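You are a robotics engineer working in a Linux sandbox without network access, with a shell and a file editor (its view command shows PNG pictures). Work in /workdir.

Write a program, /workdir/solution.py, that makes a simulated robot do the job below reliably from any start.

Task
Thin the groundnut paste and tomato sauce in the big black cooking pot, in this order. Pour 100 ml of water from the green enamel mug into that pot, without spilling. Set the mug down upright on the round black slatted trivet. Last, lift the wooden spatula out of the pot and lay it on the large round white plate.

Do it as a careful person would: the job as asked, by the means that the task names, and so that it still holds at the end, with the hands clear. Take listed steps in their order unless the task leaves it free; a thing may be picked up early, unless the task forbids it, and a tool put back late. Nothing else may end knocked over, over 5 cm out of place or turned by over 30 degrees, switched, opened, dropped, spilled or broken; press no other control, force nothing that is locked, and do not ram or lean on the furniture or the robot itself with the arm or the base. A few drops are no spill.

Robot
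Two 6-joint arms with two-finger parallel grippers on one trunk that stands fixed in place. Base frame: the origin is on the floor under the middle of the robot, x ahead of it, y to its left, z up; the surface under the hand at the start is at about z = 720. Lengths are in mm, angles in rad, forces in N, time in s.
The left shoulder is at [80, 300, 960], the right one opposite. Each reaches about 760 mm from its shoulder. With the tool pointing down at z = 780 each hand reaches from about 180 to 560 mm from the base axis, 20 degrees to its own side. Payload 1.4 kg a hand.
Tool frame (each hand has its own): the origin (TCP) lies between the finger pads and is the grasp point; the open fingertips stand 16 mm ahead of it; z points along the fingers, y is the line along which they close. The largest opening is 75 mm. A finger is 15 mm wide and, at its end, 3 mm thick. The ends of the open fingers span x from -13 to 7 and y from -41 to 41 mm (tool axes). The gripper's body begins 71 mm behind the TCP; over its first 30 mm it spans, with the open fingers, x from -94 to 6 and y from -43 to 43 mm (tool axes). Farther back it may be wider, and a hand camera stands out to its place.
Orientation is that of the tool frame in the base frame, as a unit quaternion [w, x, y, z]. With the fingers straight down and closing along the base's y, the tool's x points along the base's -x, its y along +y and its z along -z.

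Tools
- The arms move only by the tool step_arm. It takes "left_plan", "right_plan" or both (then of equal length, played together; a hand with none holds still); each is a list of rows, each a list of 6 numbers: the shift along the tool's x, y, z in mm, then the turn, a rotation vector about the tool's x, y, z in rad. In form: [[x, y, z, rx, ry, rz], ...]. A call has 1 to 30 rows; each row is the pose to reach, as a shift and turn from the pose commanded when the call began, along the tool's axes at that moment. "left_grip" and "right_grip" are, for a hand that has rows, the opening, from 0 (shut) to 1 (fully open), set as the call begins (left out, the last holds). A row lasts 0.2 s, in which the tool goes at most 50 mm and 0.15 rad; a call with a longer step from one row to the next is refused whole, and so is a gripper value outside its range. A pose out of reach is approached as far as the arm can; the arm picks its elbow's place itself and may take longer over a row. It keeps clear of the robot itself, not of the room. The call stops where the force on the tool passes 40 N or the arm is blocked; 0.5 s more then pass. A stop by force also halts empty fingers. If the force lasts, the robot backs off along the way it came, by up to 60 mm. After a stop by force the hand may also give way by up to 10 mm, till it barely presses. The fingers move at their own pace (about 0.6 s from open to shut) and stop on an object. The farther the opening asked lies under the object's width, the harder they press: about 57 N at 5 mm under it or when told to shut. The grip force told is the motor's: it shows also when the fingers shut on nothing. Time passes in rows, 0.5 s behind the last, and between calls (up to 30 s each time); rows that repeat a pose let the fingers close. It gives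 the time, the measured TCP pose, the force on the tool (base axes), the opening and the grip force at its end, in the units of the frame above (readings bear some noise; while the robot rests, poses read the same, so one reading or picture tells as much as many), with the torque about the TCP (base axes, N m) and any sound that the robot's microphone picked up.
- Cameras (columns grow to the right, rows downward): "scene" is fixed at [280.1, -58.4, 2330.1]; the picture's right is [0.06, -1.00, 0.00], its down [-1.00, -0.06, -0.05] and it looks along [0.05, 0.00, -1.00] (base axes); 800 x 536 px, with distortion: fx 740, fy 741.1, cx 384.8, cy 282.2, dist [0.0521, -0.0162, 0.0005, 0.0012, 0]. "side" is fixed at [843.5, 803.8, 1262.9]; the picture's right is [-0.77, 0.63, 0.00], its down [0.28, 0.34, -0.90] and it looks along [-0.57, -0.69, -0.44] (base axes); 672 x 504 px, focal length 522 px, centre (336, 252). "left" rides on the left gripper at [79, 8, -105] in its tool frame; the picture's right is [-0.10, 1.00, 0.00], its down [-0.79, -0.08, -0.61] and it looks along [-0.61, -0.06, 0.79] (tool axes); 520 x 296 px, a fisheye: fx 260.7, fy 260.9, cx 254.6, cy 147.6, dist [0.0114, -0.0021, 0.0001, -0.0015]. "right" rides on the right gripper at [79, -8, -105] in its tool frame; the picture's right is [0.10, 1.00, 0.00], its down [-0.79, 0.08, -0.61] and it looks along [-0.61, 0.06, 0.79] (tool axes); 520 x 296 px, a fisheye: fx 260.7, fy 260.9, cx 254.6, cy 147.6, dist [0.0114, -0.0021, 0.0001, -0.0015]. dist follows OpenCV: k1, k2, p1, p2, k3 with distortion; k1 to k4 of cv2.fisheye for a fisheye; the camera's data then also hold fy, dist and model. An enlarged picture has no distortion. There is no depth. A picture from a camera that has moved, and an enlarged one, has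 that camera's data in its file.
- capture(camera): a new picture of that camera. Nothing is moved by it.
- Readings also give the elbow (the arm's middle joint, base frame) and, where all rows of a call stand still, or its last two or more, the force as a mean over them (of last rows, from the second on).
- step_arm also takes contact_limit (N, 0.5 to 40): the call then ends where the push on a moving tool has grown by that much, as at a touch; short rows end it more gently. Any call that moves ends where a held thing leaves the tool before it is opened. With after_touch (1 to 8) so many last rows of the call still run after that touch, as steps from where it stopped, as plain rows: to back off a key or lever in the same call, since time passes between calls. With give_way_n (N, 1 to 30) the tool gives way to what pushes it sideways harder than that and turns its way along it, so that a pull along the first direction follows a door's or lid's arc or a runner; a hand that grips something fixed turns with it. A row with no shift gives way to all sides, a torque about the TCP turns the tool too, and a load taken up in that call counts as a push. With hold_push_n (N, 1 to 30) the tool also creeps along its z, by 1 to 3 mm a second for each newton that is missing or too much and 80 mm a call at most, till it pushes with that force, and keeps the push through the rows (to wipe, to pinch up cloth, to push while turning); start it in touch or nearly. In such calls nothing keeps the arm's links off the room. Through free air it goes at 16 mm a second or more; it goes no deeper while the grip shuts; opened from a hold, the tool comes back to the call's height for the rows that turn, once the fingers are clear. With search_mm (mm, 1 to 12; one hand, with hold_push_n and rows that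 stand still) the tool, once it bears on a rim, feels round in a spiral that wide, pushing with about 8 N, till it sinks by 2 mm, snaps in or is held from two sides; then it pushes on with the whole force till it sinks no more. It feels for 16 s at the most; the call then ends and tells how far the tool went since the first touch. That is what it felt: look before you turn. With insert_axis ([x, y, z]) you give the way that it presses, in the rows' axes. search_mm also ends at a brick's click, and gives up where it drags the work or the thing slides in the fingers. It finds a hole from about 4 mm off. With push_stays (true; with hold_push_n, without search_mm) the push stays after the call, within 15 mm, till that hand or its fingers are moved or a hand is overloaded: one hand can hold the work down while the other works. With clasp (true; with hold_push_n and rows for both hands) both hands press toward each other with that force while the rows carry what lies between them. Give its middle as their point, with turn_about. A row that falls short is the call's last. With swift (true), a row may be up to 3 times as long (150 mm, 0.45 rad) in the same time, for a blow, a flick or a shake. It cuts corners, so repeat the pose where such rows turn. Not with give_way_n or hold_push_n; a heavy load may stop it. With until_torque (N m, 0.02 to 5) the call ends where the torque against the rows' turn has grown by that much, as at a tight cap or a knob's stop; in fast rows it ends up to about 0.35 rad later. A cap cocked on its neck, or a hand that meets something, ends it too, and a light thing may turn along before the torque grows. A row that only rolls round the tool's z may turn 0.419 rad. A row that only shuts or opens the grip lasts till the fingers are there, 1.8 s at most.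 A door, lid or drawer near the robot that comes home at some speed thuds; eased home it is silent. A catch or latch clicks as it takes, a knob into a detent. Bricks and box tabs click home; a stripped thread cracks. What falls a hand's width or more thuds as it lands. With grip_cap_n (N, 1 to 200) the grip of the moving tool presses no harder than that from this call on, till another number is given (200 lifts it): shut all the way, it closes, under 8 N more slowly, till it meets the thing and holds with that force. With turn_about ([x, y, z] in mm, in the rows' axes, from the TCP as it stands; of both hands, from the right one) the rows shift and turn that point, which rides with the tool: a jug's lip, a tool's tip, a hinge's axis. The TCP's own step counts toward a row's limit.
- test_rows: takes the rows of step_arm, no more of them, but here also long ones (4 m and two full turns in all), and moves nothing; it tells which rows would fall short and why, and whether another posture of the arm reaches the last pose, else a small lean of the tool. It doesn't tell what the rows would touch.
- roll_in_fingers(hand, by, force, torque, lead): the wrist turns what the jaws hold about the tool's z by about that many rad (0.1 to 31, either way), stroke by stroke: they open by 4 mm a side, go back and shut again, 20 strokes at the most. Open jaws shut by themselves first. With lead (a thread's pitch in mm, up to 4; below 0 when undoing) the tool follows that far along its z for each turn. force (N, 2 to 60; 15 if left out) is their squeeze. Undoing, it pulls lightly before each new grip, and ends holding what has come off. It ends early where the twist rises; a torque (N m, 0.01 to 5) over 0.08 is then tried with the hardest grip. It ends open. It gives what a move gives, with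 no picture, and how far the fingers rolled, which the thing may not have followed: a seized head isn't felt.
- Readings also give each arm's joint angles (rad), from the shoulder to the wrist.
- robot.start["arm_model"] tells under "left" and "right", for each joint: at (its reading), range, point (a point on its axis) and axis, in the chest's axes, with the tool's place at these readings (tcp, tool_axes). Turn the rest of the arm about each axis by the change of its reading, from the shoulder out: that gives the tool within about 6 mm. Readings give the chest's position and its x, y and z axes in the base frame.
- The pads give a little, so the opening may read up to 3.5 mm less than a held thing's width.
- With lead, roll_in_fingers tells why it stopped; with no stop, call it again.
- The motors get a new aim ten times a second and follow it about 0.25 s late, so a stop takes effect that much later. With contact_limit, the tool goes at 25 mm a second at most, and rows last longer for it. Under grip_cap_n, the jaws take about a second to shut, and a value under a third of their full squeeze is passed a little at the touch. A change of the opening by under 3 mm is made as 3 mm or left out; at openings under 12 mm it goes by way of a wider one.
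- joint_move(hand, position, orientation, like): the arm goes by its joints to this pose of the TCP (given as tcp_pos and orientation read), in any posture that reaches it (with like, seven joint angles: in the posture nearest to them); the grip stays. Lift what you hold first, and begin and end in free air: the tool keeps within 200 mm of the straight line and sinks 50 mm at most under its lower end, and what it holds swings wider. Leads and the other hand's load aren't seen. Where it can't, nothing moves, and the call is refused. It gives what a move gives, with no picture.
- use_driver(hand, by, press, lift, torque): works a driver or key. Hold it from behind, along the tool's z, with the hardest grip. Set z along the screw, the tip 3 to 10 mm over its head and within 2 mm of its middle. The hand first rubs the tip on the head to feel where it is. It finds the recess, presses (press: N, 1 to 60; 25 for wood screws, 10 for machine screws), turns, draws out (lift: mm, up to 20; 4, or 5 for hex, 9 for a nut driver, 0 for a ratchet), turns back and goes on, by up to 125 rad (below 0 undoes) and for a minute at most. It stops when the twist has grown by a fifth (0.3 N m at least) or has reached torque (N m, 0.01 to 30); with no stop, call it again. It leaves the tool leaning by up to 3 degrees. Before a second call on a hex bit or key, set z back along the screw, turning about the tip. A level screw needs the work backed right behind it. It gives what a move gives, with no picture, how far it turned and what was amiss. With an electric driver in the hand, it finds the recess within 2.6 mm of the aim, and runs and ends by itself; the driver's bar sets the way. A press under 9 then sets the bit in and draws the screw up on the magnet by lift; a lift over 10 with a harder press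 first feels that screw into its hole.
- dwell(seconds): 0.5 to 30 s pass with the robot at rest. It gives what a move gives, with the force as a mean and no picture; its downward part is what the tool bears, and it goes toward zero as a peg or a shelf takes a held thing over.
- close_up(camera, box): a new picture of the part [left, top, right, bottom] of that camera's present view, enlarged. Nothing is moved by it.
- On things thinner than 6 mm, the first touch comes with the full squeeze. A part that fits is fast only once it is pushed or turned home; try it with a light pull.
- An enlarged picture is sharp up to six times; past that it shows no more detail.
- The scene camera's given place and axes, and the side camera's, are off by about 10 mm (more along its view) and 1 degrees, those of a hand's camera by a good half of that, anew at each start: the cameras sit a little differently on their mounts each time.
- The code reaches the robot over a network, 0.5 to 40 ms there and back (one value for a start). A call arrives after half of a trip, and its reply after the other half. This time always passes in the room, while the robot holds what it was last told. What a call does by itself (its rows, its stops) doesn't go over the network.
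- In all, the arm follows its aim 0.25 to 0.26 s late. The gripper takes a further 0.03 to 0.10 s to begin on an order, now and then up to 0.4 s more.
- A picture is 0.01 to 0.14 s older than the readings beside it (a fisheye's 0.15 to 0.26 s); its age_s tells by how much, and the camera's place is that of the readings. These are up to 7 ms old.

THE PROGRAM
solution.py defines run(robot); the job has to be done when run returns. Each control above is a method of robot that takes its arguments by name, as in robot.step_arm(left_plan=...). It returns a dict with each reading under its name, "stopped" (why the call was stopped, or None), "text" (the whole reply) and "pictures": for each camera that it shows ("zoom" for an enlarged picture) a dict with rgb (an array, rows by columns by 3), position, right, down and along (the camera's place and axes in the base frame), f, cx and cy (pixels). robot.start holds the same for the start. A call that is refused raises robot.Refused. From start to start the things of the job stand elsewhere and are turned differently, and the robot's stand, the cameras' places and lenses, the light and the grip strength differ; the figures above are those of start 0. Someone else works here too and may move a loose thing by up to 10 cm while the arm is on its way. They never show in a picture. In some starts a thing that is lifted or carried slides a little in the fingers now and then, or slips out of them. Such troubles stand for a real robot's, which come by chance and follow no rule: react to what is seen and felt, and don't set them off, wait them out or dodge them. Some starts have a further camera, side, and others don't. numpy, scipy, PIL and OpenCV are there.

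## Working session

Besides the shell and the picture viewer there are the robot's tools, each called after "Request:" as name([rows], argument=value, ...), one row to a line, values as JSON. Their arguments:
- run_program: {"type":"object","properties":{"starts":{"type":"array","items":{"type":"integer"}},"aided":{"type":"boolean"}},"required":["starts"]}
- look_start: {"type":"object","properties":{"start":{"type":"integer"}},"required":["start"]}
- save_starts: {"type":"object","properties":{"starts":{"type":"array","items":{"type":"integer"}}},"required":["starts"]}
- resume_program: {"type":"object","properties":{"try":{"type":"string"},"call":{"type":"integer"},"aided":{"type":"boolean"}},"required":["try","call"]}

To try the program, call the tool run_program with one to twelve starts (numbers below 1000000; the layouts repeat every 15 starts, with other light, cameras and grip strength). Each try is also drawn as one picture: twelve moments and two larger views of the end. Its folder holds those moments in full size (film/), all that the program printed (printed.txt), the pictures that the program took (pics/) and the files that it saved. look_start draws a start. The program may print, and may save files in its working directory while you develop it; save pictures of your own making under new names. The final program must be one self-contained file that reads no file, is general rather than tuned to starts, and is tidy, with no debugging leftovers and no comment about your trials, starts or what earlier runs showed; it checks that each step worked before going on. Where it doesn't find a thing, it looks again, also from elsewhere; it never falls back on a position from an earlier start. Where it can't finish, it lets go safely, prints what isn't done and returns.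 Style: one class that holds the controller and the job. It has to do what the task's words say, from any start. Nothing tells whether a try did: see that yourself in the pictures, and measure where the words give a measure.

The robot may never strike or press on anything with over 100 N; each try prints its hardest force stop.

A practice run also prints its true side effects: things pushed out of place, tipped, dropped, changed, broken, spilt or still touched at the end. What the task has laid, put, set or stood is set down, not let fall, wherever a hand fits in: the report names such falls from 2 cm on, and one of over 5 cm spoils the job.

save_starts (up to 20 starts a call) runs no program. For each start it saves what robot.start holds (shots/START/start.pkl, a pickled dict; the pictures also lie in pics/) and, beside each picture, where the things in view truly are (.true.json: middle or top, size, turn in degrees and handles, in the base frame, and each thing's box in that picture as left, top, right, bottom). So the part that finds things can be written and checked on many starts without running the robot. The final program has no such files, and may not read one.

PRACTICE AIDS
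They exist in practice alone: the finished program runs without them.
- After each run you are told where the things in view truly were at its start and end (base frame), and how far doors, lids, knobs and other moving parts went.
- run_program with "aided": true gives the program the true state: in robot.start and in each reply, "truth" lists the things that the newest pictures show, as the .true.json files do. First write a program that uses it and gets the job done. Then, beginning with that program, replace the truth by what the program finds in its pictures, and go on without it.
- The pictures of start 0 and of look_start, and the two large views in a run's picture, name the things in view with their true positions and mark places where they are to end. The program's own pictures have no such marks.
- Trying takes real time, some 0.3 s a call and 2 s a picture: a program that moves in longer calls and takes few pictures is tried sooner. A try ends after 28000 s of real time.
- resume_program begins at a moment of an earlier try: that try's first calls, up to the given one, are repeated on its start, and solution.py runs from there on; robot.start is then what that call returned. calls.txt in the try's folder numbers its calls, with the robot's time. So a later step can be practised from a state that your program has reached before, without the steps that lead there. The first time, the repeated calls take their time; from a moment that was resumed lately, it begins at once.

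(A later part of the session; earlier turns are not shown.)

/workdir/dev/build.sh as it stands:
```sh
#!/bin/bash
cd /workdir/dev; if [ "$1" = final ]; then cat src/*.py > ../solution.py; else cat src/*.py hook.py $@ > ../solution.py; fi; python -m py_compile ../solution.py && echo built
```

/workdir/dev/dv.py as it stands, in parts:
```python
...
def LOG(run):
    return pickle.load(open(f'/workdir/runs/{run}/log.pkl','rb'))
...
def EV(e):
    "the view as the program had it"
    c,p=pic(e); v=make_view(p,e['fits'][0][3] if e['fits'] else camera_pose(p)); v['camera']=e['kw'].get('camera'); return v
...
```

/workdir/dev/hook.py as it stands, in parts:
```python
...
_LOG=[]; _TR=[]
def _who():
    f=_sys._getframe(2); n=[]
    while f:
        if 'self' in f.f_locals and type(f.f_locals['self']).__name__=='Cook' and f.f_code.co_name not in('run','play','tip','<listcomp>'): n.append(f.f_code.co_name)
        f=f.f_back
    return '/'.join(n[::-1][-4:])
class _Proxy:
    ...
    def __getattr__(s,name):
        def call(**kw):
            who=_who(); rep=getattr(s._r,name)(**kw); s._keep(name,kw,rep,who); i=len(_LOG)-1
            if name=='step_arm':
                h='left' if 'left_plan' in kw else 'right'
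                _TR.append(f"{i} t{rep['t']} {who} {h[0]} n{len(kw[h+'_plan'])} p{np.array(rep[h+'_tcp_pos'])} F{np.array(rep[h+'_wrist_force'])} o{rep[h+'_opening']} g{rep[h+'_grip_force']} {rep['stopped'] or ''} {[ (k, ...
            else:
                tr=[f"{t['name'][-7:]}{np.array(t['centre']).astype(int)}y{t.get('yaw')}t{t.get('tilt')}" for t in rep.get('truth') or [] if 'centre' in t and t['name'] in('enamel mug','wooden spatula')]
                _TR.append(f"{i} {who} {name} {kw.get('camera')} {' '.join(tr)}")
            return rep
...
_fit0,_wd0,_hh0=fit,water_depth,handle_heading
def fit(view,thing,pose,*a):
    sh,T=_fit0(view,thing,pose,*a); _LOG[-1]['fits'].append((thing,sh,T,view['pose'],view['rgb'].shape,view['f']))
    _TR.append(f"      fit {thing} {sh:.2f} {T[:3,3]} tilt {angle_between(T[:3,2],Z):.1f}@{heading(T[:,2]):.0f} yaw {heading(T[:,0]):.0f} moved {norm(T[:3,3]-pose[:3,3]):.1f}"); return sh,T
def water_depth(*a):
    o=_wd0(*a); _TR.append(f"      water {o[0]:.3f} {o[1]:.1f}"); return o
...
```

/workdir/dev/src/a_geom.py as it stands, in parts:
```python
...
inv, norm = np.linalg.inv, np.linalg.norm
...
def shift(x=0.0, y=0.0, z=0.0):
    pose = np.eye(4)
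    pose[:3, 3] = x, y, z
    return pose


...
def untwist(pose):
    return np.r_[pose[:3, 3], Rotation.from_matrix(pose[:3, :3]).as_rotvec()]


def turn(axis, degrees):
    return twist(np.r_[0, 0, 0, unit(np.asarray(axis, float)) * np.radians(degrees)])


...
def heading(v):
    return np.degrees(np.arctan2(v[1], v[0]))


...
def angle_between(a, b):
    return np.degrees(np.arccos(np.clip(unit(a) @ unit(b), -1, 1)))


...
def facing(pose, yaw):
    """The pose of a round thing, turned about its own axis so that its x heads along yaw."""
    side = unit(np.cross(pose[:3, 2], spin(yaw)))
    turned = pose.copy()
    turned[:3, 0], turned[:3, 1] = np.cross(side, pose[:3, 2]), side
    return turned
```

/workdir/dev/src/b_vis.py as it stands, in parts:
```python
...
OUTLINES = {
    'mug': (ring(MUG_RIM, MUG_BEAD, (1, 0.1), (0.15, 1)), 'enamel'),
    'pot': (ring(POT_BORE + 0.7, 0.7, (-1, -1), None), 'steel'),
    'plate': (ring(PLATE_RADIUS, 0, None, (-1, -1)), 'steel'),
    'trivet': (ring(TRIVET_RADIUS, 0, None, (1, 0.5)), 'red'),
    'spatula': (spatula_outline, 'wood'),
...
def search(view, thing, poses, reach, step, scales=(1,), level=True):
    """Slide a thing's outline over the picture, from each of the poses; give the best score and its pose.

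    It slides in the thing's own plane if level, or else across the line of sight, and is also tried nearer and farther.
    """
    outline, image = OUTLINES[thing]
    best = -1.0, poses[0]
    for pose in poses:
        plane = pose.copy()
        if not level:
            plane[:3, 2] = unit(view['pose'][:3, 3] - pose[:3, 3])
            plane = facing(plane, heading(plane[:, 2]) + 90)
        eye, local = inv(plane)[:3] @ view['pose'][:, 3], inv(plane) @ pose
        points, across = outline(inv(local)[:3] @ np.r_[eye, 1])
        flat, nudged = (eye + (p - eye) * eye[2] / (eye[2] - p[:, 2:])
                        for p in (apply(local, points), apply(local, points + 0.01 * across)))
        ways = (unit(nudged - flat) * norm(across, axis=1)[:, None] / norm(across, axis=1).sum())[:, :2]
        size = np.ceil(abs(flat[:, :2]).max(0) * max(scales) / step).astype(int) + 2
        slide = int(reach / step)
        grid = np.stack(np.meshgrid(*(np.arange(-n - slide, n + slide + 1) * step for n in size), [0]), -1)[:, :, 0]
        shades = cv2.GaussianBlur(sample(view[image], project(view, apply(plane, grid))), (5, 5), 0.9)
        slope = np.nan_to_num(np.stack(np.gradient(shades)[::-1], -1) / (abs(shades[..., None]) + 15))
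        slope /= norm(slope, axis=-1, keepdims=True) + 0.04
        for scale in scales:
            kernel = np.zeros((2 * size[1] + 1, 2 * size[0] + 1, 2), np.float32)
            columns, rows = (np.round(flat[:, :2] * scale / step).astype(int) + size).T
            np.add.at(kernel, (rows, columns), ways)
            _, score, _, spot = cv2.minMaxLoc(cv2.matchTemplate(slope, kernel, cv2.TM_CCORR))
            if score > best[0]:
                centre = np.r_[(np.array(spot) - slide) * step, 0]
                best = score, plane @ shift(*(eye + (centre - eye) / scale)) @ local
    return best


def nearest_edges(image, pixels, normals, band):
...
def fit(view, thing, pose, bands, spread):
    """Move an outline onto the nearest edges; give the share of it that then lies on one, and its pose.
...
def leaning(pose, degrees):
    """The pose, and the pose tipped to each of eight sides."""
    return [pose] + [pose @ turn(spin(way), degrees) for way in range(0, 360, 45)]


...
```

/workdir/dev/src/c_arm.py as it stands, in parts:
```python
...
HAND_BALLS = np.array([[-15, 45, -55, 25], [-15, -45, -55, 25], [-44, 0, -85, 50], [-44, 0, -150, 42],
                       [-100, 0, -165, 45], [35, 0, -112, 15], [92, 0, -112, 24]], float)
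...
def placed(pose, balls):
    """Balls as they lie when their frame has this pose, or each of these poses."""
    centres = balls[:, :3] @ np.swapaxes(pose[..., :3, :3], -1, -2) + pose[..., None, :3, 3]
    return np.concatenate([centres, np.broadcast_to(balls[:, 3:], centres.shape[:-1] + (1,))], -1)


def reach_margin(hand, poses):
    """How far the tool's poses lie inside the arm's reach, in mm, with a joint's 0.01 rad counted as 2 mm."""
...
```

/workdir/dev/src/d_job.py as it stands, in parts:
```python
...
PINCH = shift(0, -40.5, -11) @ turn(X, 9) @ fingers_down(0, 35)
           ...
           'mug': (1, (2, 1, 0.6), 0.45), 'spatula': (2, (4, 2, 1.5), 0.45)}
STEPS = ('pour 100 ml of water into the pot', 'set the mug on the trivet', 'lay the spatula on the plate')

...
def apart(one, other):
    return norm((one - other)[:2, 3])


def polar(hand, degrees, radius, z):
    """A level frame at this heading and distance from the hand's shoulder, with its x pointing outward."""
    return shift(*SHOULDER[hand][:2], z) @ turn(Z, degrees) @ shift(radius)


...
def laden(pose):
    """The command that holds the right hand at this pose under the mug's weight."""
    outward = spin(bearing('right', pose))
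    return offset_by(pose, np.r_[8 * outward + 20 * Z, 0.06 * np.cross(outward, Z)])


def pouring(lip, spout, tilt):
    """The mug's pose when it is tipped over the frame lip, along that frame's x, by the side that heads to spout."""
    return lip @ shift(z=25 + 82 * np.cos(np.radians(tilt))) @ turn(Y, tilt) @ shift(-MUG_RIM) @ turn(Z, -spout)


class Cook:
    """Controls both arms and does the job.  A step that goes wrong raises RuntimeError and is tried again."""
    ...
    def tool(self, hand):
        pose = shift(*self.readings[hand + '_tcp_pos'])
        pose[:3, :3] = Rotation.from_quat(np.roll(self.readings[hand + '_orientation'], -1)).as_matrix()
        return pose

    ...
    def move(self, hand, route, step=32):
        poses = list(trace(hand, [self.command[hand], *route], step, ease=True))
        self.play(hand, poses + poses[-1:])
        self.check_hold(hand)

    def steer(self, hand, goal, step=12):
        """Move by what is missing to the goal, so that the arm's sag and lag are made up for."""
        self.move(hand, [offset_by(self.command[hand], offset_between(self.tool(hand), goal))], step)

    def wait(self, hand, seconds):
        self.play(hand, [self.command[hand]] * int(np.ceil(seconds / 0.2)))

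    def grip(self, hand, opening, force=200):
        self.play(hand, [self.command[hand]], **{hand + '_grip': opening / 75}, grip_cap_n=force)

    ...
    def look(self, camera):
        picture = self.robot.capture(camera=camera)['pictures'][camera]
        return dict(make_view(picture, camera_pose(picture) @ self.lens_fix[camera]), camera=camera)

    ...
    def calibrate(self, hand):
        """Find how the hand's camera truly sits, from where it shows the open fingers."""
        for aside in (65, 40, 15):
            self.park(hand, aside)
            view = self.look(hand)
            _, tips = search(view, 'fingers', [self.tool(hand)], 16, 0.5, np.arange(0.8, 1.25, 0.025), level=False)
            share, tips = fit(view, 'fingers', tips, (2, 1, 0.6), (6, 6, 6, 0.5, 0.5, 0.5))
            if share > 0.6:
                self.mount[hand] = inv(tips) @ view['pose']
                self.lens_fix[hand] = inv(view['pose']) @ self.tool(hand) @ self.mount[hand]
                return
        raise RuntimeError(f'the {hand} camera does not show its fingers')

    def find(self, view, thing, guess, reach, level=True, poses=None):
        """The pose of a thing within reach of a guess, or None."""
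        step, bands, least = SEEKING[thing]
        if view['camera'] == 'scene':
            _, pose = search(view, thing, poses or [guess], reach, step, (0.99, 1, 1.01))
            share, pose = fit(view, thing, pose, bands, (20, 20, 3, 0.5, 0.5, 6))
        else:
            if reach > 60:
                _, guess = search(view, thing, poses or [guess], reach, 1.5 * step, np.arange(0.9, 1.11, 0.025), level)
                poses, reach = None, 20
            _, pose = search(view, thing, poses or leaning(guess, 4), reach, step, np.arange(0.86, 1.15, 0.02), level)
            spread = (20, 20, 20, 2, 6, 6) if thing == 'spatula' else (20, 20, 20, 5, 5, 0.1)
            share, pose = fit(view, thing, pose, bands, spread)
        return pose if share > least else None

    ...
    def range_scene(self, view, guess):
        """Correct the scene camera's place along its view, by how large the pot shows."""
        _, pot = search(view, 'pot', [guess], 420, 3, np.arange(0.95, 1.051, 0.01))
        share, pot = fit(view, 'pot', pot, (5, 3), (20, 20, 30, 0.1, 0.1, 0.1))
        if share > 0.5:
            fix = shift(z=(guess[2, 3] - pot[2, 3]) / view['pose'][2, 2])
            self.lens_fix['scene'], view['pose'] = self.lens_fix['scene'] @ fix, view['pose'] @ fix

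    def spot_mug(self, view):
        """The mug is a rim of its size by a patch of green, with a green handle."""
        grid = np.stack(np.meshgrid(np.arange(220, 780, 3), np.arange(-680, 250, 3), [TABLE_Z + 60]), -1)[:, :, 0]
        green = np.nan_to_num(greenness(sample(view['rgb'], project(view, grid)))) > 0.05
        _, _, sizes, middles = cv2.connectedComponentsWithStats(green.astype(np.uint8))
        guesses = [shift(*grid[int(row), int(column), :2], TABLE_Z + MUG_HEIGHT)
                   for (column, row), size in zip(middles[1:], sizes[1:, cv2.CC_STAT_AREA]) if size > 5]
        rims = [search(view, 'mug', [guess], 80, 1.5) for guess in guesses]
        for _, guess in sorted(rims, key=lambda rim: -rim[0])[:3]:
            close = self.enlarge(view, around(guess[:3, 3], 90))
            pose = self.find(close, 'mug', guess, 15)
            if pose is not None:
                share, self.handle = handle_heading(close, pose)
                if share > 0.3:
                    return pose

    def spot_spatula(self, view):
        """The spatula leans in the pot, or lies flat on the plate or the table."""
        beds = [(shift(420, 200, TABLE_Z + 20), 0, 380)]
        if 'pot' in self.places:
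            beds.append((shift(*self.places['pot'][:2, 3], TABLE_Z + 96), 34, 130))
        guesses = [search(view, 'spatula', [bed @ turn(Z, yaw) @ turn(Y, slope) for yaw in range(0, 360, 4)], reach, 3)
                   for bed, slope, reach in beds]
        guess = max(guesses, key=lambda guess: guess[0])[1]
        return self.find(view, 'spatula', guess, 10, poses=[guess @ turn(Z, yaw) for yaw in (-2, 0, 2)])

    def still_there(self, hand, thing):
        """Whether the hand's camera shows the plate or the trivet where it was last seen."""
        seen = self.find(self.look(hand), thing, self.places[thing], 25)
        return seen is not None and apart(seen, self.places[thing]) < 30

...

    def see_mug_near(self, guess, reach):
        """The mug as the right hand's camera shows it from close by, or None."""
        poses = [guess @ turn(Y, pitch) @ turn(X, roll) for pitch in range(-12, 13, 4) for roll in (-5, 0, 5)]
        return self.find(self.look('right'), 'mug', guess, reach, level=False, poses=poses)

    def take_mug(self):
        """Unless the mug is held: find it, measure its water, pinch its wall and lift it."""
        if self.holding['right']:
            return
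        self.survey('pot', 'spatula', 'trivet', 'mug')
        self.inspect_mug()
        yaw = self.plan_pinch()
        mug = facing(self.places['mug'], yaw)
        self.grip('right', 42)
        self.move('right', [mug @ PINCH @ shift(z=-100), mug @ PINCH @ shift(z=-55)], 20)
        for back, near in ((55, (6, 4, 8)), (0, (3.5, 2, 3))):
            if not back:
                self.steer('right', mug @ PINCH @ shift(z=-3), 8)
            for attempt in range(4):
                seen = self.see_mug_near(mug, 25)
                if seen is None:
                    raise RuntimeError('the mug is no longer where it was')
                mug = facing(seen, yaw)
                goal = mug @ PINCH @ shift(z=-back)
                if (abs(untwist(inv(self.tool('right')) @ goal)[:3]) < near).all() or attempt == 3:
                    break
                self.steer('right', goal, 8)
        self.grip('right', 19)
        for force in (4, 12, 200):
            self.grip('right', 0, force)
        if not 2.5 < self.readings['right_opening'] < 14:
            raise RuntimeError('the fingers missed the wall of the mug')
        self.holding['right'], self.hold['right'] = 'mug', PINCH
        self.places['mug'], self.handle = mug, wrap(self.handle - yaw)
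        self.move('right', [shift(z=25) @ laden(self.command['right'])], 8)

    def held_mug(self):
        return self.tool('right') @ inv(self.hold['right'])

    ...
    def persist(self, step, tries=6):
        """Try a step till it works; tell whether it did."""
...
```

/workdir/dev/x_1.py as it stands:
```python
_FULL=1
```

```bash
cd /workdir/dev; python - <<'E'
p='src/b_vis.py'; s=open(p).read()
s=s.replace('''    """Slide a thing's outline over the picture, from each of the poses; give the best score and its pose.

    It slides in the thing's own plane if level, or else across the line of sight, and is also tried nearer and farther.
    """
    outline, image = OUTLINES[thing]
    best = -1.0, poses[0]
''','''    """Slide a thing's outline over the picture from each of the poses; give each one's score and end, best first.

    It slides in its own plane if level, or else across the line of sight, and is also tried nearer and farther.
    """
    outline, image = OUTLINES[thing]
    found = []
''')
s=s.replace('''        for scale in scales:
            kernel''','''        best = -np.inf, pose
        for scale in scales:
            kernel''')
s=s.replace('''                best = score, plane @ shift(*(eye + (centre - eye) / scale)) @ local
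    return best
''','''                best = score, plane @ shift(*(eye + (centre - eye) / scale)) @ local
        found.append(best)
    return sorted(found, key=lambda match: -match[0])
''')
open(p,'w').write(s)
p='src/d_job.py'; s=open(p).read()
s=s.replace("""            _, tips = search(view, 'fingers', [self.tool(hand)], 16, 0.5, np.arange(0.8, 1.25, 0.025), level=False)
""","""            (_, tips), = search(view, 'fingers', [self.tool(hand)], 16, 0.5, np.arange(0.8, 1.25, 0.025), level=False)
""")
old=s[s.index("        if view['camera'] == 'scene':\n            _, pose = search"):s.index("        return pose if share > least else None")]
new="""        if view['camera'] == 'scene':
            matches, spread = search(view, thing, poses or [guess], reach, step, level=level), (20, 20, 3, 0.5, 0.5, 6)
        else:
            if reach > 60:
                _, guess = search(view, thing, poses or [guess], reach, 1.5 * step, SCALES[::2], level)[0]
                poses, reach = None, 20
            matches = search(view, thing, poses or leaning(guess, 4), reach, step, SCALES, level)
            spread = (20, 20, 20, 2, 6, 6) if thing == 'spatula' else (20, 20, 20, 5, 5, 0.1)
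        share, pose = max((fit(view, thing, pose, bands, spread) for _, pose in matches), key=lambda fitted: fitted[0])
"""
s=s.replace(old,new)
s=s.replace("STEPS = (","SCALES = np.arange(0.88, 1.13, 0.015)\nSTEPS = (")
s=s.replace("_, pot = search(view, 'pot', [guess], 420, 3, np.arange(0.95, 1.051, 0.01))","(_, pot), = search(view, 'pot', [guess], 420, 3, np.arange(0.95, 1.051, 0.01))")
s=s.replace("rims = [search(view, 'mug', [guess], 80, 1.5) for guess in guesses]\n        for _, guess in sorted(rims, key=lambda rim: -rim[0])[:3]:","for _, guess in search(view, 'mug', guesses, 80, 1.5)[:3]:")
old=s[s.index("        guesses = [search(view, 'spatula'"):s.index("    def still_there")]
new="""        matches = [search(view, 'spatula', [bed @ turn(Z, yaw) @ turn(Y, slope) for yaw in range(0, 360, 4)],
                          reach, 3, level=not slope)[0] for bed, slope, reach in beds]
        _, guess = max(matches, key=lambda match: match[0])
        return self.find(view, 'spatula', guess, 10, False, [guess @ turn(Z, yaw) for yaw in (-2, 0, 2)])

"""
s=s.replace(old,new)
open(p,'w').write(s)
E
cat > t_near.py <<'E'
from dv import *
c=Cook.__new__(Cook)
for s in range(6):
    L=LOG(f'007_start{s}'); ref=None
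    for i,e in enumerate(L):
        if 'inspect_mug/enlarge' in e['who']: ref=e['fits'][0][2]
        if 'see_mug_near' in e['who']:
            v=EV(e); g=facing(ref,heading(v['pose'][:,2])); o=[]
            for P in ([g@turn(Y,p)@turn(X,r) for p in range(-12,13,4) for r in(-5,0,5)],leaning(g,3)):
                t=time.time(); T=c.find(v,'mug',g,25,False,P); sh=fit(v,'mug',T,(.6,),(20,20,20,5,5,.1))[0] if T is not None else 0
                o.append('%.2f %s %.1f %.1fs'%(sh,(inv(g)@T)[:3,3].round(1),angle_between(T[:3,2],g[:3,2]),time.time()-t) if T is not None else None)
            print(s,i,'%.2f'%e['fits'][0][1],*o,sep=' | ')
E
python t_near.py
```

```text
0 | 14 | 0.86 | 0.86 [ 1.4 -2.4  2.5] 0.8 0.7s | 0.86 [ 1.4 -2.4  2.5] 0.8 0.3s
0 | 16 | 0.69 | 0.69 [-1.1 -4.2  3.3] 0.6 0.7s | 0.69 [-1.  -4.2  3.3] 0.7 0.3s
0 | 18 | 0.74 | 0.69 [-0.3 -4.4  3.1] 0.8 0.7s | 0.69 [-0.3 -4.4  3.1] 0.8 0.3s
0 | 20 | 0.68 | 0.67 [-0.4 -5.6  3.2] 0.7 0.7s | 0.67 [-0.4 -5.6  3.2] 0.7 0.3s
1 | 14 | 0.65 | 0.86 [-0.1 -2.5 -3. ] 2.1 0.7s | 0.86 [-0.1 -2.5 -3.1] 2.1 0.3s
1 | 16 | 0.32 | 0.76 [ 1.3 -2.  -3. ] 2.2 0.7s | 0.75 [ 1.3 -2.1 -3. ] 2.3 0.3s
1 | 28 | 0.90 | 0.93 [-0.1 -2.  -2.8] 1.9 0.7s | 0.90 [-0.1 -2.  -2.8] 1.8 0.3s
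1 | 30 | 0.67 | 0.71 [ 0.5 -1.5 -1.9] 2.2 0.7s | 0.70 [ 0.2 -1.6 -1.9] 2.2 0.3s
2 | 14 | 0.91 | 0.90 [3.8 0.6 1.9] 1.4 0.7s | 0.91 [3.8 0.6 1.9] 1.4 0.3s
2 | 16 | 0.91 | 0.91 [3.4 0.9 2.2] 1.4 0.7s | 0.91 [3.2 0.9 2.3] 1.4 0.3s
2 | 18 | 0.91 | 0.91 [3.3 0.1 2.1] 1.3 0.7s | 0.91 [3.3 0.1 2.1] 1.3 0.3s
2 | 20 | 0.66 | 0.66 [ 1.6 -2.1  3.3] 1.4 0.7s | 0.66 [ 0.6 -1.5  4.8] 3.7 0.3s
2 | 22 | 0.34 | 0.67 [ 1.6 -2.5  3.5] 1.4 0.7s | 0.67 [ 1.6 -2.5  3.5] 1.4 0.3s
2 | 34 | 0.92 | 0.91 [ 3.8 -0.7  1.8] 1.0 0.7s | 0.91 [ 3.8 -0.8  1.8] 1.0 0.3s
2 | 36 | 0.70 | 0.69 [ 2.1 -3.2  3.9] 1.2 0.7s | 0.69 [ 0.3 -2.6  5.5] 3.5 0.3s
3 | 14 | 0.89 | 0.86 [-0.9 -3.9  5.2] 1.5 0.7s | 0.88 [-0.9 -3.9  5.2] 1.5 0.3s
3 | 16 | 0.66 | 0.68 [-4.3 -6.6  5.6] 1.4 0.7s | 0.67 [-4.1 -6.5  5.6] 1.5 0.3s
3 | 18 | 0.33 | 0.66 [-3.2 -7.1  5.5] 1.7 0.7s | 0.66 [-3.2 -7.1  5.5] 1.7 0.3s
3 | 30 | 0.87 | 0.86 [-0.9 -3.6  5.7] 1.6 0.7s | 0.87 [-0.9 -3.6  5.7] 1.6 0.3s
3 | 32 | 0.64 | 0.62 [-5.3 -7.   6.2] 1.4 0.7s | 0.64 [-5.  -7.   6.2] 1.4 0.3s
3 | 34 | 0.51 | 0.63 [-3.7 -7.5  6.4] 1.6 0.7s | 0.63 [-4.5 -7.6  6.6] 1.5 0.3s
3 | 36 | 0.63 | 0.59 [-1.1 -7.3  5.7] 1.3 0.7s | 0.60 [-1.1 -7.3  5.7] 1.3 0.3s
4 | 14 | 0.90 | 0.89 [ 2.1 -1.2  4.7] 0.6 0.7s | 0.89 [ 1.9 -1.2  4.8] 0.6 0.3s
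4 | 16 | 0.90 | 0.91 [ 1.9 -1.3  4.8] 0.6 0.7s | 0.90 [ 1.9 -1.3  4.9] 0.6 0.3s
4 | 18 | 0.72 | 0.71 [ 0.5 -3.4  5.7] 0.9 0.7s | 0.70 [ 0.6 -3.4  5.7] 0.9 0.3s
5 | 14 | 0.90 | 0.91 [-9.7 -4.9  2. ] 0.6 0.7s | 0.90 [-9.7 -4.9  2. ] 0.7 0.3s
5 | 16 | 0.91 | 0.90 [-11.   -7.2   2.9] 0.8 0.7s | 0.91 [-11.   -7.2   2.9] 0.8 0.3s
5 | 18 | 0.68 | 0.69 [-12.1  -4.1   1.6] 0.8 0.6s | 0.69 [-15.7  -3.8   1.8] 1.8 0.3s
5 | 20 | 0.30 | 0.70 [-12.5  -3.8   1.5] 0.7 0.6s | 0.68 [-12.3  -3.7   1.5] 0.7 0.3s
5 | 32 | 0.90 | 0.89 [-9.8 -4.8  2.5] 0.6 0.7s | 0.90 [-9.9 -4.8  2.5] 0.6 0.3s
5 | 34 | 0.92 | 0.90 [-10.7  -7.4   3.1] 0.7 0.7s | 0.91 [-10.7  -7.4   3.1] 0.7 0.3s
5 | 36 | 0.71 | 0.71 [-12.3  -4.4   1.8] 0.6 0.6s | 0.71 [-14.6  -3.8   3.6] 2.3 0.3s
5 | 38 | 0.71 | 0.71 [-11.6  -5.1   2.2] 1.0 0.6s | 0.69 [-11.4  -5.1   2.2] 1.0 0.3s
```

```bash
cd /workdir/dev; python - <<'E'
p='src/d_job.py'; s=open(p).read()
old=s[s.index("        for back, near in ((55, (6, 4, 8))"):s.index("        if not 2.5 < self.readings['right_opening'] < 14:")]
new="""        for back, near, far in ((55, (7, 5, 8), 40), (0, (5, 2.5, 3), 16)):
            if not back:
                self.steer('right', mug @ PINCH @ shift(z=-2), 8)
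            for attempt in range(3):
                seen = self.see_mug_near(mug, 25)
                if seen is None or apart(seen, mug) > far:
                    raise RuntimeError('the mug is no longer where it was')
                mug = facing(seen, yaw)
                goal = mug @ PINCH @ shift(z=-back)
                if (abs(untwist(inv(self.tool('right')) @ goal)[:3]) < near).all() or attempt == 2:
                    break
                self.steer('right', goal, 8)
        self.grip('right', 19)
        self.grip('right', 0, 4)
        self.grip('right', 0)
"""
s=s.replace(old,new)
open(p,'w').write(s)
s=open('hook.py').read()
old=s[s.index("def fit(view"):s.index("def water_depth")]
new='''_BUF=[None]
def _note(view,thing,pose,sh,T):
    _LOG[-1]['fits'].append((thing,sh,T,view['pose'],view['rgb'].shape,view['f']))
    _TR.append(f"      fit {thing} {sh:.2f} {T[:3,3]} tilt {angle_between(T[:3,2],Z):.1f}@{heading(T[:,2]):.0f} yaw {heading(T[:,0]):.0f} moved {norm(T[:3,3]-pose[:3,3]):.1f}")
def fit(view,thing,pose,*a):
    sh,T=_fit0(view,thing,pose,*a)
    if _BUF[0] is None: _note(view,thing,pose,sh,T)
    else: _BUF[0].append((sh,T))
    return sh,T
_find0=Cook.find
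def _find(self,view,thing,guess,*a,**k):
    _BUF[0]=[]; o=_find0(self,view,thing,guess,*a,**k); b=_BUF[0]; _BUF[0]=None
    _note(view,thing,guess,*max(b,key=lambda x:x[0])); _LOG[-1].setdefault('finds',[]).append((thing,guess,a,k))
    if o is None: _TR[-1]+=' NOT FOUND'
    return o
Cook.find=_find
def print(*a,_p=print):
    _TR.append('>>> '+' '.join(map(str,a))); _p(*a)
'''
s=s.replace(old,new).replace("not in('run','play','tip','<listcomp>')","not in('run','_run','persist','<lambda>','play','tip','move','look','<listcomp>')").replace("n[::-1][-4:]","n[::-1][-3:]")
s=s.replace("""f"{t['name'][-7:]}{np.array(t['centre']).astype(int)}y{t.get('yaw')}t{t.get('tilt')}" for t""","""f"{t['name'][-3:]}{np.array(t['centre']).astype(int)}y{t.get('yaw'):.0f}t{t.get('tilt')}" for t""")
s=s.replace("""{[ (k,rep[k]) for k in rep if 'reach' in k or 'sound' in k or 'heard' in k or 'micro' in k] or ''}""","""{[ (k[:30],rep[k]) for k in rep if 'reach' in k or 'sound' in k or 'heard' in k or 'micro' in k] or ''}""")
open('hook.py','w').write(s)
E
cat > t_dump.py <<'E'
from dv import *
R=[]
for sw,sp,rad,z in itertools.product(range(60,181,10),range(80,181,10),(340,400),(770,800)):
    lip=polar('right',-8,rad,z)@turn(Z,sw)
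    P=np.array([laden(pouring(lip,sp,t)@PINCH) for t in range(0,116,5)])
    b=placed(P,HAND_BALLS); R.append((reach_margin('right',P).min().round(),(b[...,2]-b[...,3]).min().round(),b[...,0].min().round(),b[...,1].max().round(),sw,sp,rad,z))
for r in sorted(R,reverse=True)[:60:4]: print(*r)
E
python t_dump.py
```

```text
-125.0 790.0 322.0 -150.0 110 80 400 800
-142.0 759.0 316.0 -161.0 120 80 400 770
-162.0 789.0 315.0 -153.0 110 90 400 800
-172.0 791.0 323.0 -147.0 100 90 400 800
-178.0 761.0 323.0 -147.0 100 90 400 770
-187.0 789.0 257.0 -153.0 120 80 340 800
-192.0 783.0 281.0 -258.0 160 80 400 800
-196.0 783.0 259.0 -328.0 180 80 400 800
-200.0 756.0 313.0 -157.0 110 100 400 770
-204.0 787.0 256.0 -169.0 130 80 340 800
-206.0 783.0 294.0 -237.0 150 90 400 800
-209.0 763.0 311.0 -146.0 90 90 400 770
-214.0 753.0 294.0 -237.0 150 90 400 770
-220.0 782.0 263.0 -304.0 170 90 400 800
-223.0 782.0 257.0 -341.0 180 90 400 800
```

```bash
cd /workdir/dev; cat > t_dump.py <<'E'
from dv import *
for top in (91,96,101,106):
  R=[]
  for sw,sp,rad,z in itertools.product(range(-180,181,10),range(0,360,10),(340,400,460),(770,830)):
    lip=polar('right',-8,rad,z)@turn(Z,sw)
    P=np.array([pouring(lip,sp,t)@PINCH for t in np.linspace(0,top,5)])
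    b=placed(P,HAND_BALLS); R.append((reach_margin('right',P).min().round(),(b[...,2]-b[...,3]).min().round(),b[...,0].min().round(),b[...,1].max().round(),sw,sp,rad,z))
  print(top)
  for r in sorted(R,reverse=True)[:16:4]: print(*r)
E
python t_dump.py
```

```text
91
117.0 819.0 383.0 -187.0 110 80 460 770
110.0 822.0 337.0 -176.0 110 70 400 770
105.0 788.0 300.0 -177.0 -80 350 340 770
101.0 829.0 318.0 -175.0 90 40 340 770
96
101.0 754.0 300.0 -192.0 -80 340 340 770
96.0 810.0 335.0 -167.0 110 70 400 770
92.0 754.0 359.0 -201.0 -80 340 400 770
85.0 815.0 312.0 -155.0 110 50 340 770
101
92.0 798.0 392.0 -168.0 110 70 460 770
78.0 803.0 368.0 -157.0 110 50 400 770
76.0 788.0 341.0 -164.0 90 30 340 770
74.0 803.0 303.0 -152.0 120 50 340 770
106
74.0 779.0 298.0 -147.0 120 50 340 770
67.0 784.0 346.0 -152.0 110 60 400 770
62.0 768.0 296.0 -178.0 -90 340 340 830
60.0 780.0 296.0 -167.0 -90 350 340 830
```

```bash
cd /workdir/dev; cat > x_dump.py <<'E'
def _dump(self):
    self.take_mug(); print('level before dump %.1f'%self.water)
    h=self.hold['right']; lip=polar('right',-25,350,780)@turn(Z,120)
    self.move('right',[shift(z=60)@self.command['right'],laden(shift(z=20)@pouring(lip,50,0)@h)],18)
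    self.move('right',[shift(z=15)@pouring(lip,50,t)@h for t in range(10,106,5)],7)
    self.wait('right',12)
    print('dump tilt',angle_between(self.held_mug()[:3,2],Z)); self.look('right')
_run0=Cook.run
def _run(self):
    if _FULL: _run0(self)
    else: self.persist(self.get_ready)
    self.persist(lambda:_dump(self),2)
Cook.run=_run
E
./build.sh x_dump.py x_1.py
```

```text
built
```

Request:
run_program(starts=[0,1,2,4], aided=true)

```text
start 0: the program ran to its end; ended at 215 s after 129 calls; force stops 0; side effects: mug green tipped; spilled 99 ml or g; mug green is still touched; something was spilt; picture: runs/008_start0/film.png
truly, at the start (base frame, mm): enamel mug middle [461.0, -278.0, 760.0], turned 17.0 degrees; black cooking pot middle [480.0, 18.0, 780.0], turned 180.0 degrees; trivet top [341.0, -513.0, 738.0], turned -13.0 degrees; wooden spatula middle [420.0, -55.0, 816.0], turned 64.0 degrees; dinner plate middle [366.0, 333.0, 732.0], turned -87.0 degrees; front left ring knob middle [617.0, -255.0, 767.0], turned to 0.0 degrees (shut 0.0, open 160.0); back left ring knob middle [617.0, -365.0, 767.0], turned to 0.0 degrees (shut 0.0, open 160.0); trivet middle [341.0, -513.0, 729.0], turned -13.0 degrees; groundnut bowl middle [625.0, 308.0, 754.0], turned 180.0 degrees; kitchen scale tare button middle [589.0, 448.0, 739.0], slid to -0.0 (shut 0.0, open 2.0); milk jug middle [615.0, 143.0, 770.0], turned -80.0 degrees; plastic jug middle [670.0, -423.0, 937.0], turned -4.0 degrees; back right ring knob middle [617.0, -500.0, 767.0], turned to 0.0 degrees (shut 0.0, open 160.0); groundnut paste middle [533.0, -22.0, 743.0]; large burner cap middle [758.0, -299.0, 830.0], turned -180.0 degrees; kitchen scale middle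 [675.0, 503.0, 729.0], turned -90.0 degrees
truly, at the end (base frame, mm): enamel mug middle [392.0, -472.0, 843.0], turned -5.0 degrees; black cooking pot middle [480.0, 18.0, 780.0], turned 180.0 degrees; trivet top [341.0, -513.0, 738.0], turned -13.0 degrees; wooden spatula middle [356.0, 333.0, 748.0], turned -4.0 degrees; dinner plate middle [366.0, 333.0, 732.0], turned -87.0 degrees; trivet middle [341.0, -513.0, 729.0], turned -13.0 degrees; back right ring knob middle [617.0, -500.0, 767.0], turned to 0.0 degrees (shut 0.0, open 160.0); back left ring knob middle [617.0, -365.0, 767.0], turned to 0.0 degrees (shut 0.0, open 160.0); plastic jug middle [670.0, -423.0, 937.0], turned -4.0 degrees; front right ring knob middle [617.0, -610.0, 767.0], turned to 0.0 degrees (shut 0.0, open 160.0); front left ring knob middle [617.0, -255.0, 767.0], turned to 0.0 degrees (shut 0.0, open 160.0); small burner cap middle [751.0, -562.0, 830.0], turned 180.0 degrees; large burner cap middle [758.0, -299.0, 830.0], turned -180.0 degrees
truly, parts that move: front left ring knob turns from 0 (shut) to 160 (open) degrees: 0 at the start, 0 to 0 on the way, 0 at the end; back left ring knob turns from 0 (shut) to 160 (open) degrees: 0 at the start, 0 to 0 on the way, 0 at the end; kitchen scale tare button slides from 0 (shut) to 2 (open) mm: -0 at the start, -0 to -0 on the way, -0 at the end; back right ring knob turns from 0 (shut) to 160 (open) degrees: 0 at the start, 0 to 0 on the way, 0 at the end; front right ring knob turns from 0 (shut) to 160 (open) degrees: 0 at the start, 0 to 0 on the way, 0 at the end
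By the tilt, 100.6 of 181.6 ml are poured.
By the level, 80.8 ml are poured.
The job is done.
level before dump 101.7
dump tilt 103.96284763193388

start 1: the program ran to its end; ended at 221 s after 130 calls; force stops 0; side effects: mug green tipped; spilled 91 ml or g; mug green is still touched; something was spilt; picture: runs/008_start1/film.png
truly, at the start (base frame, mm): enamel mug middle [414.0, -266.0, 760.0], turned 174.0 degrees; black cooking pot middle [480.0, 101.0, 780.0], turned 180.0 degrees; trivet top [352.0, -481.0, 738.0], turned -27.0 degrees; wooden spatula middle [420.0, 28.0, 816.0], turned 64.0 degrees; dinner plate middle [410.0, 401.0, 732.0], turned 180.0 degrees; trivet middle [352.0, -481.0, 729.0], turned -27.0 degrees; front left ring knob middle [617.0, -255.0, 767.0], turned to 0.0 degrees (shut 0.0, open 160.0); back left ring knob middle [617.0, -365.0, 767.0], turned to 0.0 degrees (shut 0.0, open 160.0); milk jug middle [615.0, 226.0, 770.0], turned -80.0 degrees; groundnut bowl middle [625.0, 391.0, 754.0], turned 180.0 degrees; plastic jug middle [670.0, -423.0, 937.0], turned -4.0 degrees; groundnut paste middle [533.0, 61.0, 743.0]; back right ring knob middle [617.0, -500.0, 767.0], turned to 0.0 degrees (shut 0.0, open 160.0); kitchen scale tare button middle [589.0, 531.0, 739.0], slid to -0.0 (shut 0.0, open 2.0); left table drawer middle [484.0, 483.0, 616.0], slid to 0.0 (shut 0.0, open 320.0); large burner cap middle [758.0, -299.0, 830.0], turned -180.0 degrees
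truly, at the end (base frame, mm): enamel mug middle [363.0, -476.0, 839.0], turned -178.0 degrees; black cooking pot middle [480.0, 101.0, 780.0], turned 180.0 degrees; trivet top [352.0, -481.0, 738.0], turned -28.0 degrees; wooden spatula middle [401.0, 401.0, 748.0], turned 63.0 degrees; dinner plate middle [410.0, 401.0, 732.0], turned -180.0 degrees; trivet middle [352.0, -481.0, 729.0], turned -28.0 degrees; back right ring knob middle [617.0, -500.0, 767.0], turned to 0.0 degrees (shut 0.0, open 160.0); back left ring knob middle [617.0, -365.0, 767.0], turned to 0.0 degrees (shut 0.0, open 160.0); plastic jug middle [670.0, -423.0, 937.0], turned -4.0 degrees; front right ring knob middle [617.0, -610.0, 767.0], turned to 0.0 degrees (shut 0.0, open 160.0); front left ring knob middle [617.0, -255.0, 767.0], turned to 0.0 degrees (shut 0.0, open 160.0); small burner cap middle [751.0, -562.0, 830.0], turned 180.0 degrees; large burner cap middle [758.0, -299.0, 830.0], turned -180.0 degrees
truly, parts that move: front left ring knob turns from 0 (shut) to 160 (open) degrees: 0 at the start, 0 to 0 on the way, 0 at the end; back left ring knob turns from 0 (shut) to 160 (open) degrees: 0 at the start, 0 to 0 on the way, 0 at the end; back right ring knob turns from 0 (shut) to 160 (open) degrees: 0 at the start, 0 to 0 on the way, 0 at the end; kitchen scale tare button slides from 0 (shut) to 2 (open) mm: -0 at the start, -0 to -0 on the way, -0 at the end; left table drawer slides from 0 (shut) to 320 (open) mm: 0 at the start, 0 to 0 on the way, 0 at the end; front right ring knob turns from 0 (shut) to 160 (open) degrees: 0 at the start, 0 to 0 on the way, 0 at the end
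By the tilt, 100.1 of 175.9 ml are poured.
By the level, 82.7 ml are poured.
The job is done.
level before dump 94.1
dump tilt 103.9203001145322

start 2: the program ran to its end; ended at 318 s after 216 calls; force stops 0; side effects: mug green tipped; spilled 84 ml or g; mug green is still touched; something was spilt; picture: runs/008_start2/film.png
truly, at the start (base frame, mm): enamel mug middle [429.0, -110.0, 760.0], turned -170.0 degrees; black cooking pot middle [480.0, 187.0, 780.0], turned 180.0 degrees; trivet top [380.0, -336.0, 738.0], turned 15.0 degrees; wooden spatula middle [420.0, 114.0, 816.0], turned 64.0 degrees; dinner plate middle [410.0, 487.0, 732.0], turned 180.0 degrees; trivet middle [380.0, -336.0, 729.0], turned 15.0 degrees; groundnut paste middle [533.0, 147.0, 743.0]; milk jug middle [615.0, 312.0, 770.0], turned -80.0 degrees; back left ring knob middle [617.0, -265.0, 767.0], turned to 0.0 degrees (shut 0.0, open 160.0); back right ring knob middle [617.0, -400.0, 767.0], turned to 0.0 degrees (shut 0.0, open 160.0); plastic jug middle [670.0, -323.0, 937.0], turned -4.0 degrees; front left ring knob middle [617.0, -155.0, 767.0], turned to 0.0 degrees (shut 0.0, open 160.0); groundnut bowl middle [625.0, 477.0, 754.0], turned 180.0 degrees; front right ring knob middle [617.0, -510.0, 767.0], turned to 0.0 degrees (shut 0.0, open 160.0); right table drawer middle [484.0, 130.0, 616.0], slid to -0.0 (shut 0.0, open 320.0); salt dish middle [735.0, 307.0, 743.0], turned 180.0 degrees
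truly, at the end (base frame, mm): enamel mug middle [360.0, -469.0, 856.0], turned -179.0 degrees; black cooking pot middle [480.0, 187.0, 780.0], turned 180.0 degrees; trivet top [380.0, -336.0, 738.0], turned 15.0 degrees; wooden spatula middle [414.0, 482.0, 748.0], turned 60.0 degrees; dinner plate middle [410.0, 487.0, 732.0], turned -180.0 degrees; trivet middle [380.0, -336.0, 729.0], turned 15.0 degrees; back right ring knob middle [617.0, -400.0, 767.0], turned to 0.0 degrees (shut 0.0, open 160.0); front right ring knob middle [617.0, -510.0, 767.0], turned to 0.0 degrees (shut 0.0, open 160.0); back left ring knob middle [617.0, -265.0, 767.0], turned to 0.0 degrees (shut 0.0, open 160.0); plastic jug middle [670.0, -323.0, 937.0], turned -4.0 degrees; small burner cap middle [751.0, -462.0, 830.0], turned 180.0 degrees; front left ring knob middle [617.0, -155.0, 767.0], turned to 0.0 degrees (shut 0.0, open 160.0); large burner cap middle [758.0, -199.0, 830.0], turned -180.0 degrees
truly, parts that move: back left ring knob turns from 0 (shut) to 160 (open) degrees: 0 at the start, 0 to 0 on the way, 0 at the end; back right ring knob turns from 0 (shut) to 160 (open) degrees: 0 at the start, 0 to 0 on the way, 0 at the end; front left ring knob turns from 0 (shut) to 160 (open) degrees: 0 at the start, 0 to 0 on the way, 0 at the end; front right ring knob turns from 0 (shut) to 160 (open) degrees: 0 at the start, 0 to 0 on the way, 0 at the end; right table drawer slides from 0 (shut) to 320 (open) mm: -0 at the start, -0 to -0 on the way, -0 at the end; kitchen scale tare button slides from 0 (shut) to 2 (open) mm: -0 at the start, -0 to -0 on the way, -0 at the end; left table drawer slides from 0 (shut) to 320 (open) mm: 0 at the start, 0 to 0 on the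 way, 0 at the end
By the tilt, 103.1 of 174.0 ml are poured.
By the level, 87.5 ml are poured.
Trouble: the mug does not stand in the middle of the trivet.
By the level, 87.5 ml are poured.
Trouble: the mug does not stand in the middle of the trivet.
By the level, 87.5 ml are poured.
The job is done.
level before dump 86.5
dump tilt 103.87979405500161

start 4: the program ran to its end; ended at 362 s after 261 calls; force stops 0; side effects: mug green tipped; spilled 54 ml or g; spatula is still touched; mug green is still touched; something was spilt; picture: runs/008_start4/film.png
truly, at the start (base frame, mm): enamel mug middle [450.0, -129.0, 760.0], turned -172.0 degrees; black cooking pot middle [480.0, 148.0, 780.0], turned 180.0 degrees; trivet top [369.0, -327.0, 738.0], turned 15.0 degrees; wooden spatula middle [420.0, 75.0, 816.0], turned 64.0 degrees; dinner plate middle [410.0, 448.0, 732.0], turned 180.0 degrees; trivet middle [369.0, -327.0, 729.0], turned 15.0 degrees; milk jug middle [615.0, 273.0, 770.0], turned -80.0 degrees; back left ring knob middle [617.0, -315.0, 767.0], turned to 0.0 degrees (shut 0.0, open 160.0); front left ring knob middle [617.0, -205.0, 767.0], turned to 0.0 degrees (shut 0.0, open 160.0); groundnut paste middle [533.0, 108.0, 743.0]; back right ring knob middle [617.0, -450.0, 767.0], turned to 0.0 degrees (shut 0.0, open 160.0); plastic jug middle [670.0, -373.0, 937.0], turned -4.0 degrees; groundnut bowl middle [625.0, 438.0, 754.0], turned 180.0 degrees; front right ring knob middle [617.0, -560.0, 767.0], turned to 0.0 degrees (shut 0.0, open 160.0); kitchen scale tare button middle [589.0, 578.0, 739.0], slid to -0.0 (shut 0.0, open 2.0); large burner cap middle [758.0, -249.0, 830.0], turned -180.0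 degrees
truly, at the end (base frame, mm): enamel mug middle [361.0, -468.0, 854.0], turned -180.0 degrees; black cooking pot middle [480.0, 148.0, 780.0], turned 180.0 degrees; trivet top [369.0, -327.0, 738.0], turned 15.0 degrees; wooden spatula middle [172.0, 547.0, 974.0], turned 67.0 degrees; dinner plate middle [410.0, 448.0, 732.0], turned -180.0 degrees; trivet middle [369.0, -327.0, 729.0], turned 15.0 degrees; back right ring knob middle [617.0, -450.0, 767.0], turned to 0.0 degrees (shut 0.0, open 160.0); back left ring knob middle [617.0, -315.0, 767.0], turned to 0.0 degrees (shut 0.0, open 160.0); front right ring knob middle [617.0, -560.0, 767.0], turned to 0.0 degrees (shut 0.0, open 160.0); plastic jug middle [670.0, -373.0, 937.0], turned -4.0 degrees; front left ring knob middle [617.0, -205.0, 767.0], turned to 0.0 degrees (shut 0.0, open 160.0); small burner cap middle [751.0, -512.0, 830.0], turned 180.0 degrees; large burner cap middle [758.0, -249.0, 830.0], turned -180.0 degrees
truly, parts that move: back left ring knob turns from 0 (shut) to 160 (open) degrees: 0 at the start, 0 to 0 on the way, 0 at the end; front left ring knob turns from 0 (shut) to 160 (open) degrees: 0 at the start, 0 to 0 on the way, 0 at the end; back right ring knob turns from 0 (shut) to 160 (open) degrees: 0 at the start, 0 to 0 on the way, 0 at the end; front right ring knob turns from 0 (shut) to 160 (open) degrees: 0 at the start, 0 to 0 on the way, 0 at the end; kitchen scale tare button slides from 0 (shut) to 2 (open) mm: -0 at the start, -0 to -0 on the way, -0 at the end
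By the tilt, 101.4 of 137.9 ml are poured.
By the level, 80.8 ml are poured.
Trouble: the mug does not stand in the middle of the trivet.
By the level, 80.8 ml are poured.
Trouble: the spatula does not come to rest.
Trouble: the spatula does not come to rest.
Trouble: the spatula does not come to rest.
Trouble: the spatula does not come to rest.
Trouble: the left hand finds no clear way.
Trouble: the left hand finds no clear way.
Trouble: the left hand fell short of its aim.
Trouble: the left hand fell short of its aim.
Not done: lay the spatula on the plate.
level before dump 56.1
dump tilt 104.13687895335316
```

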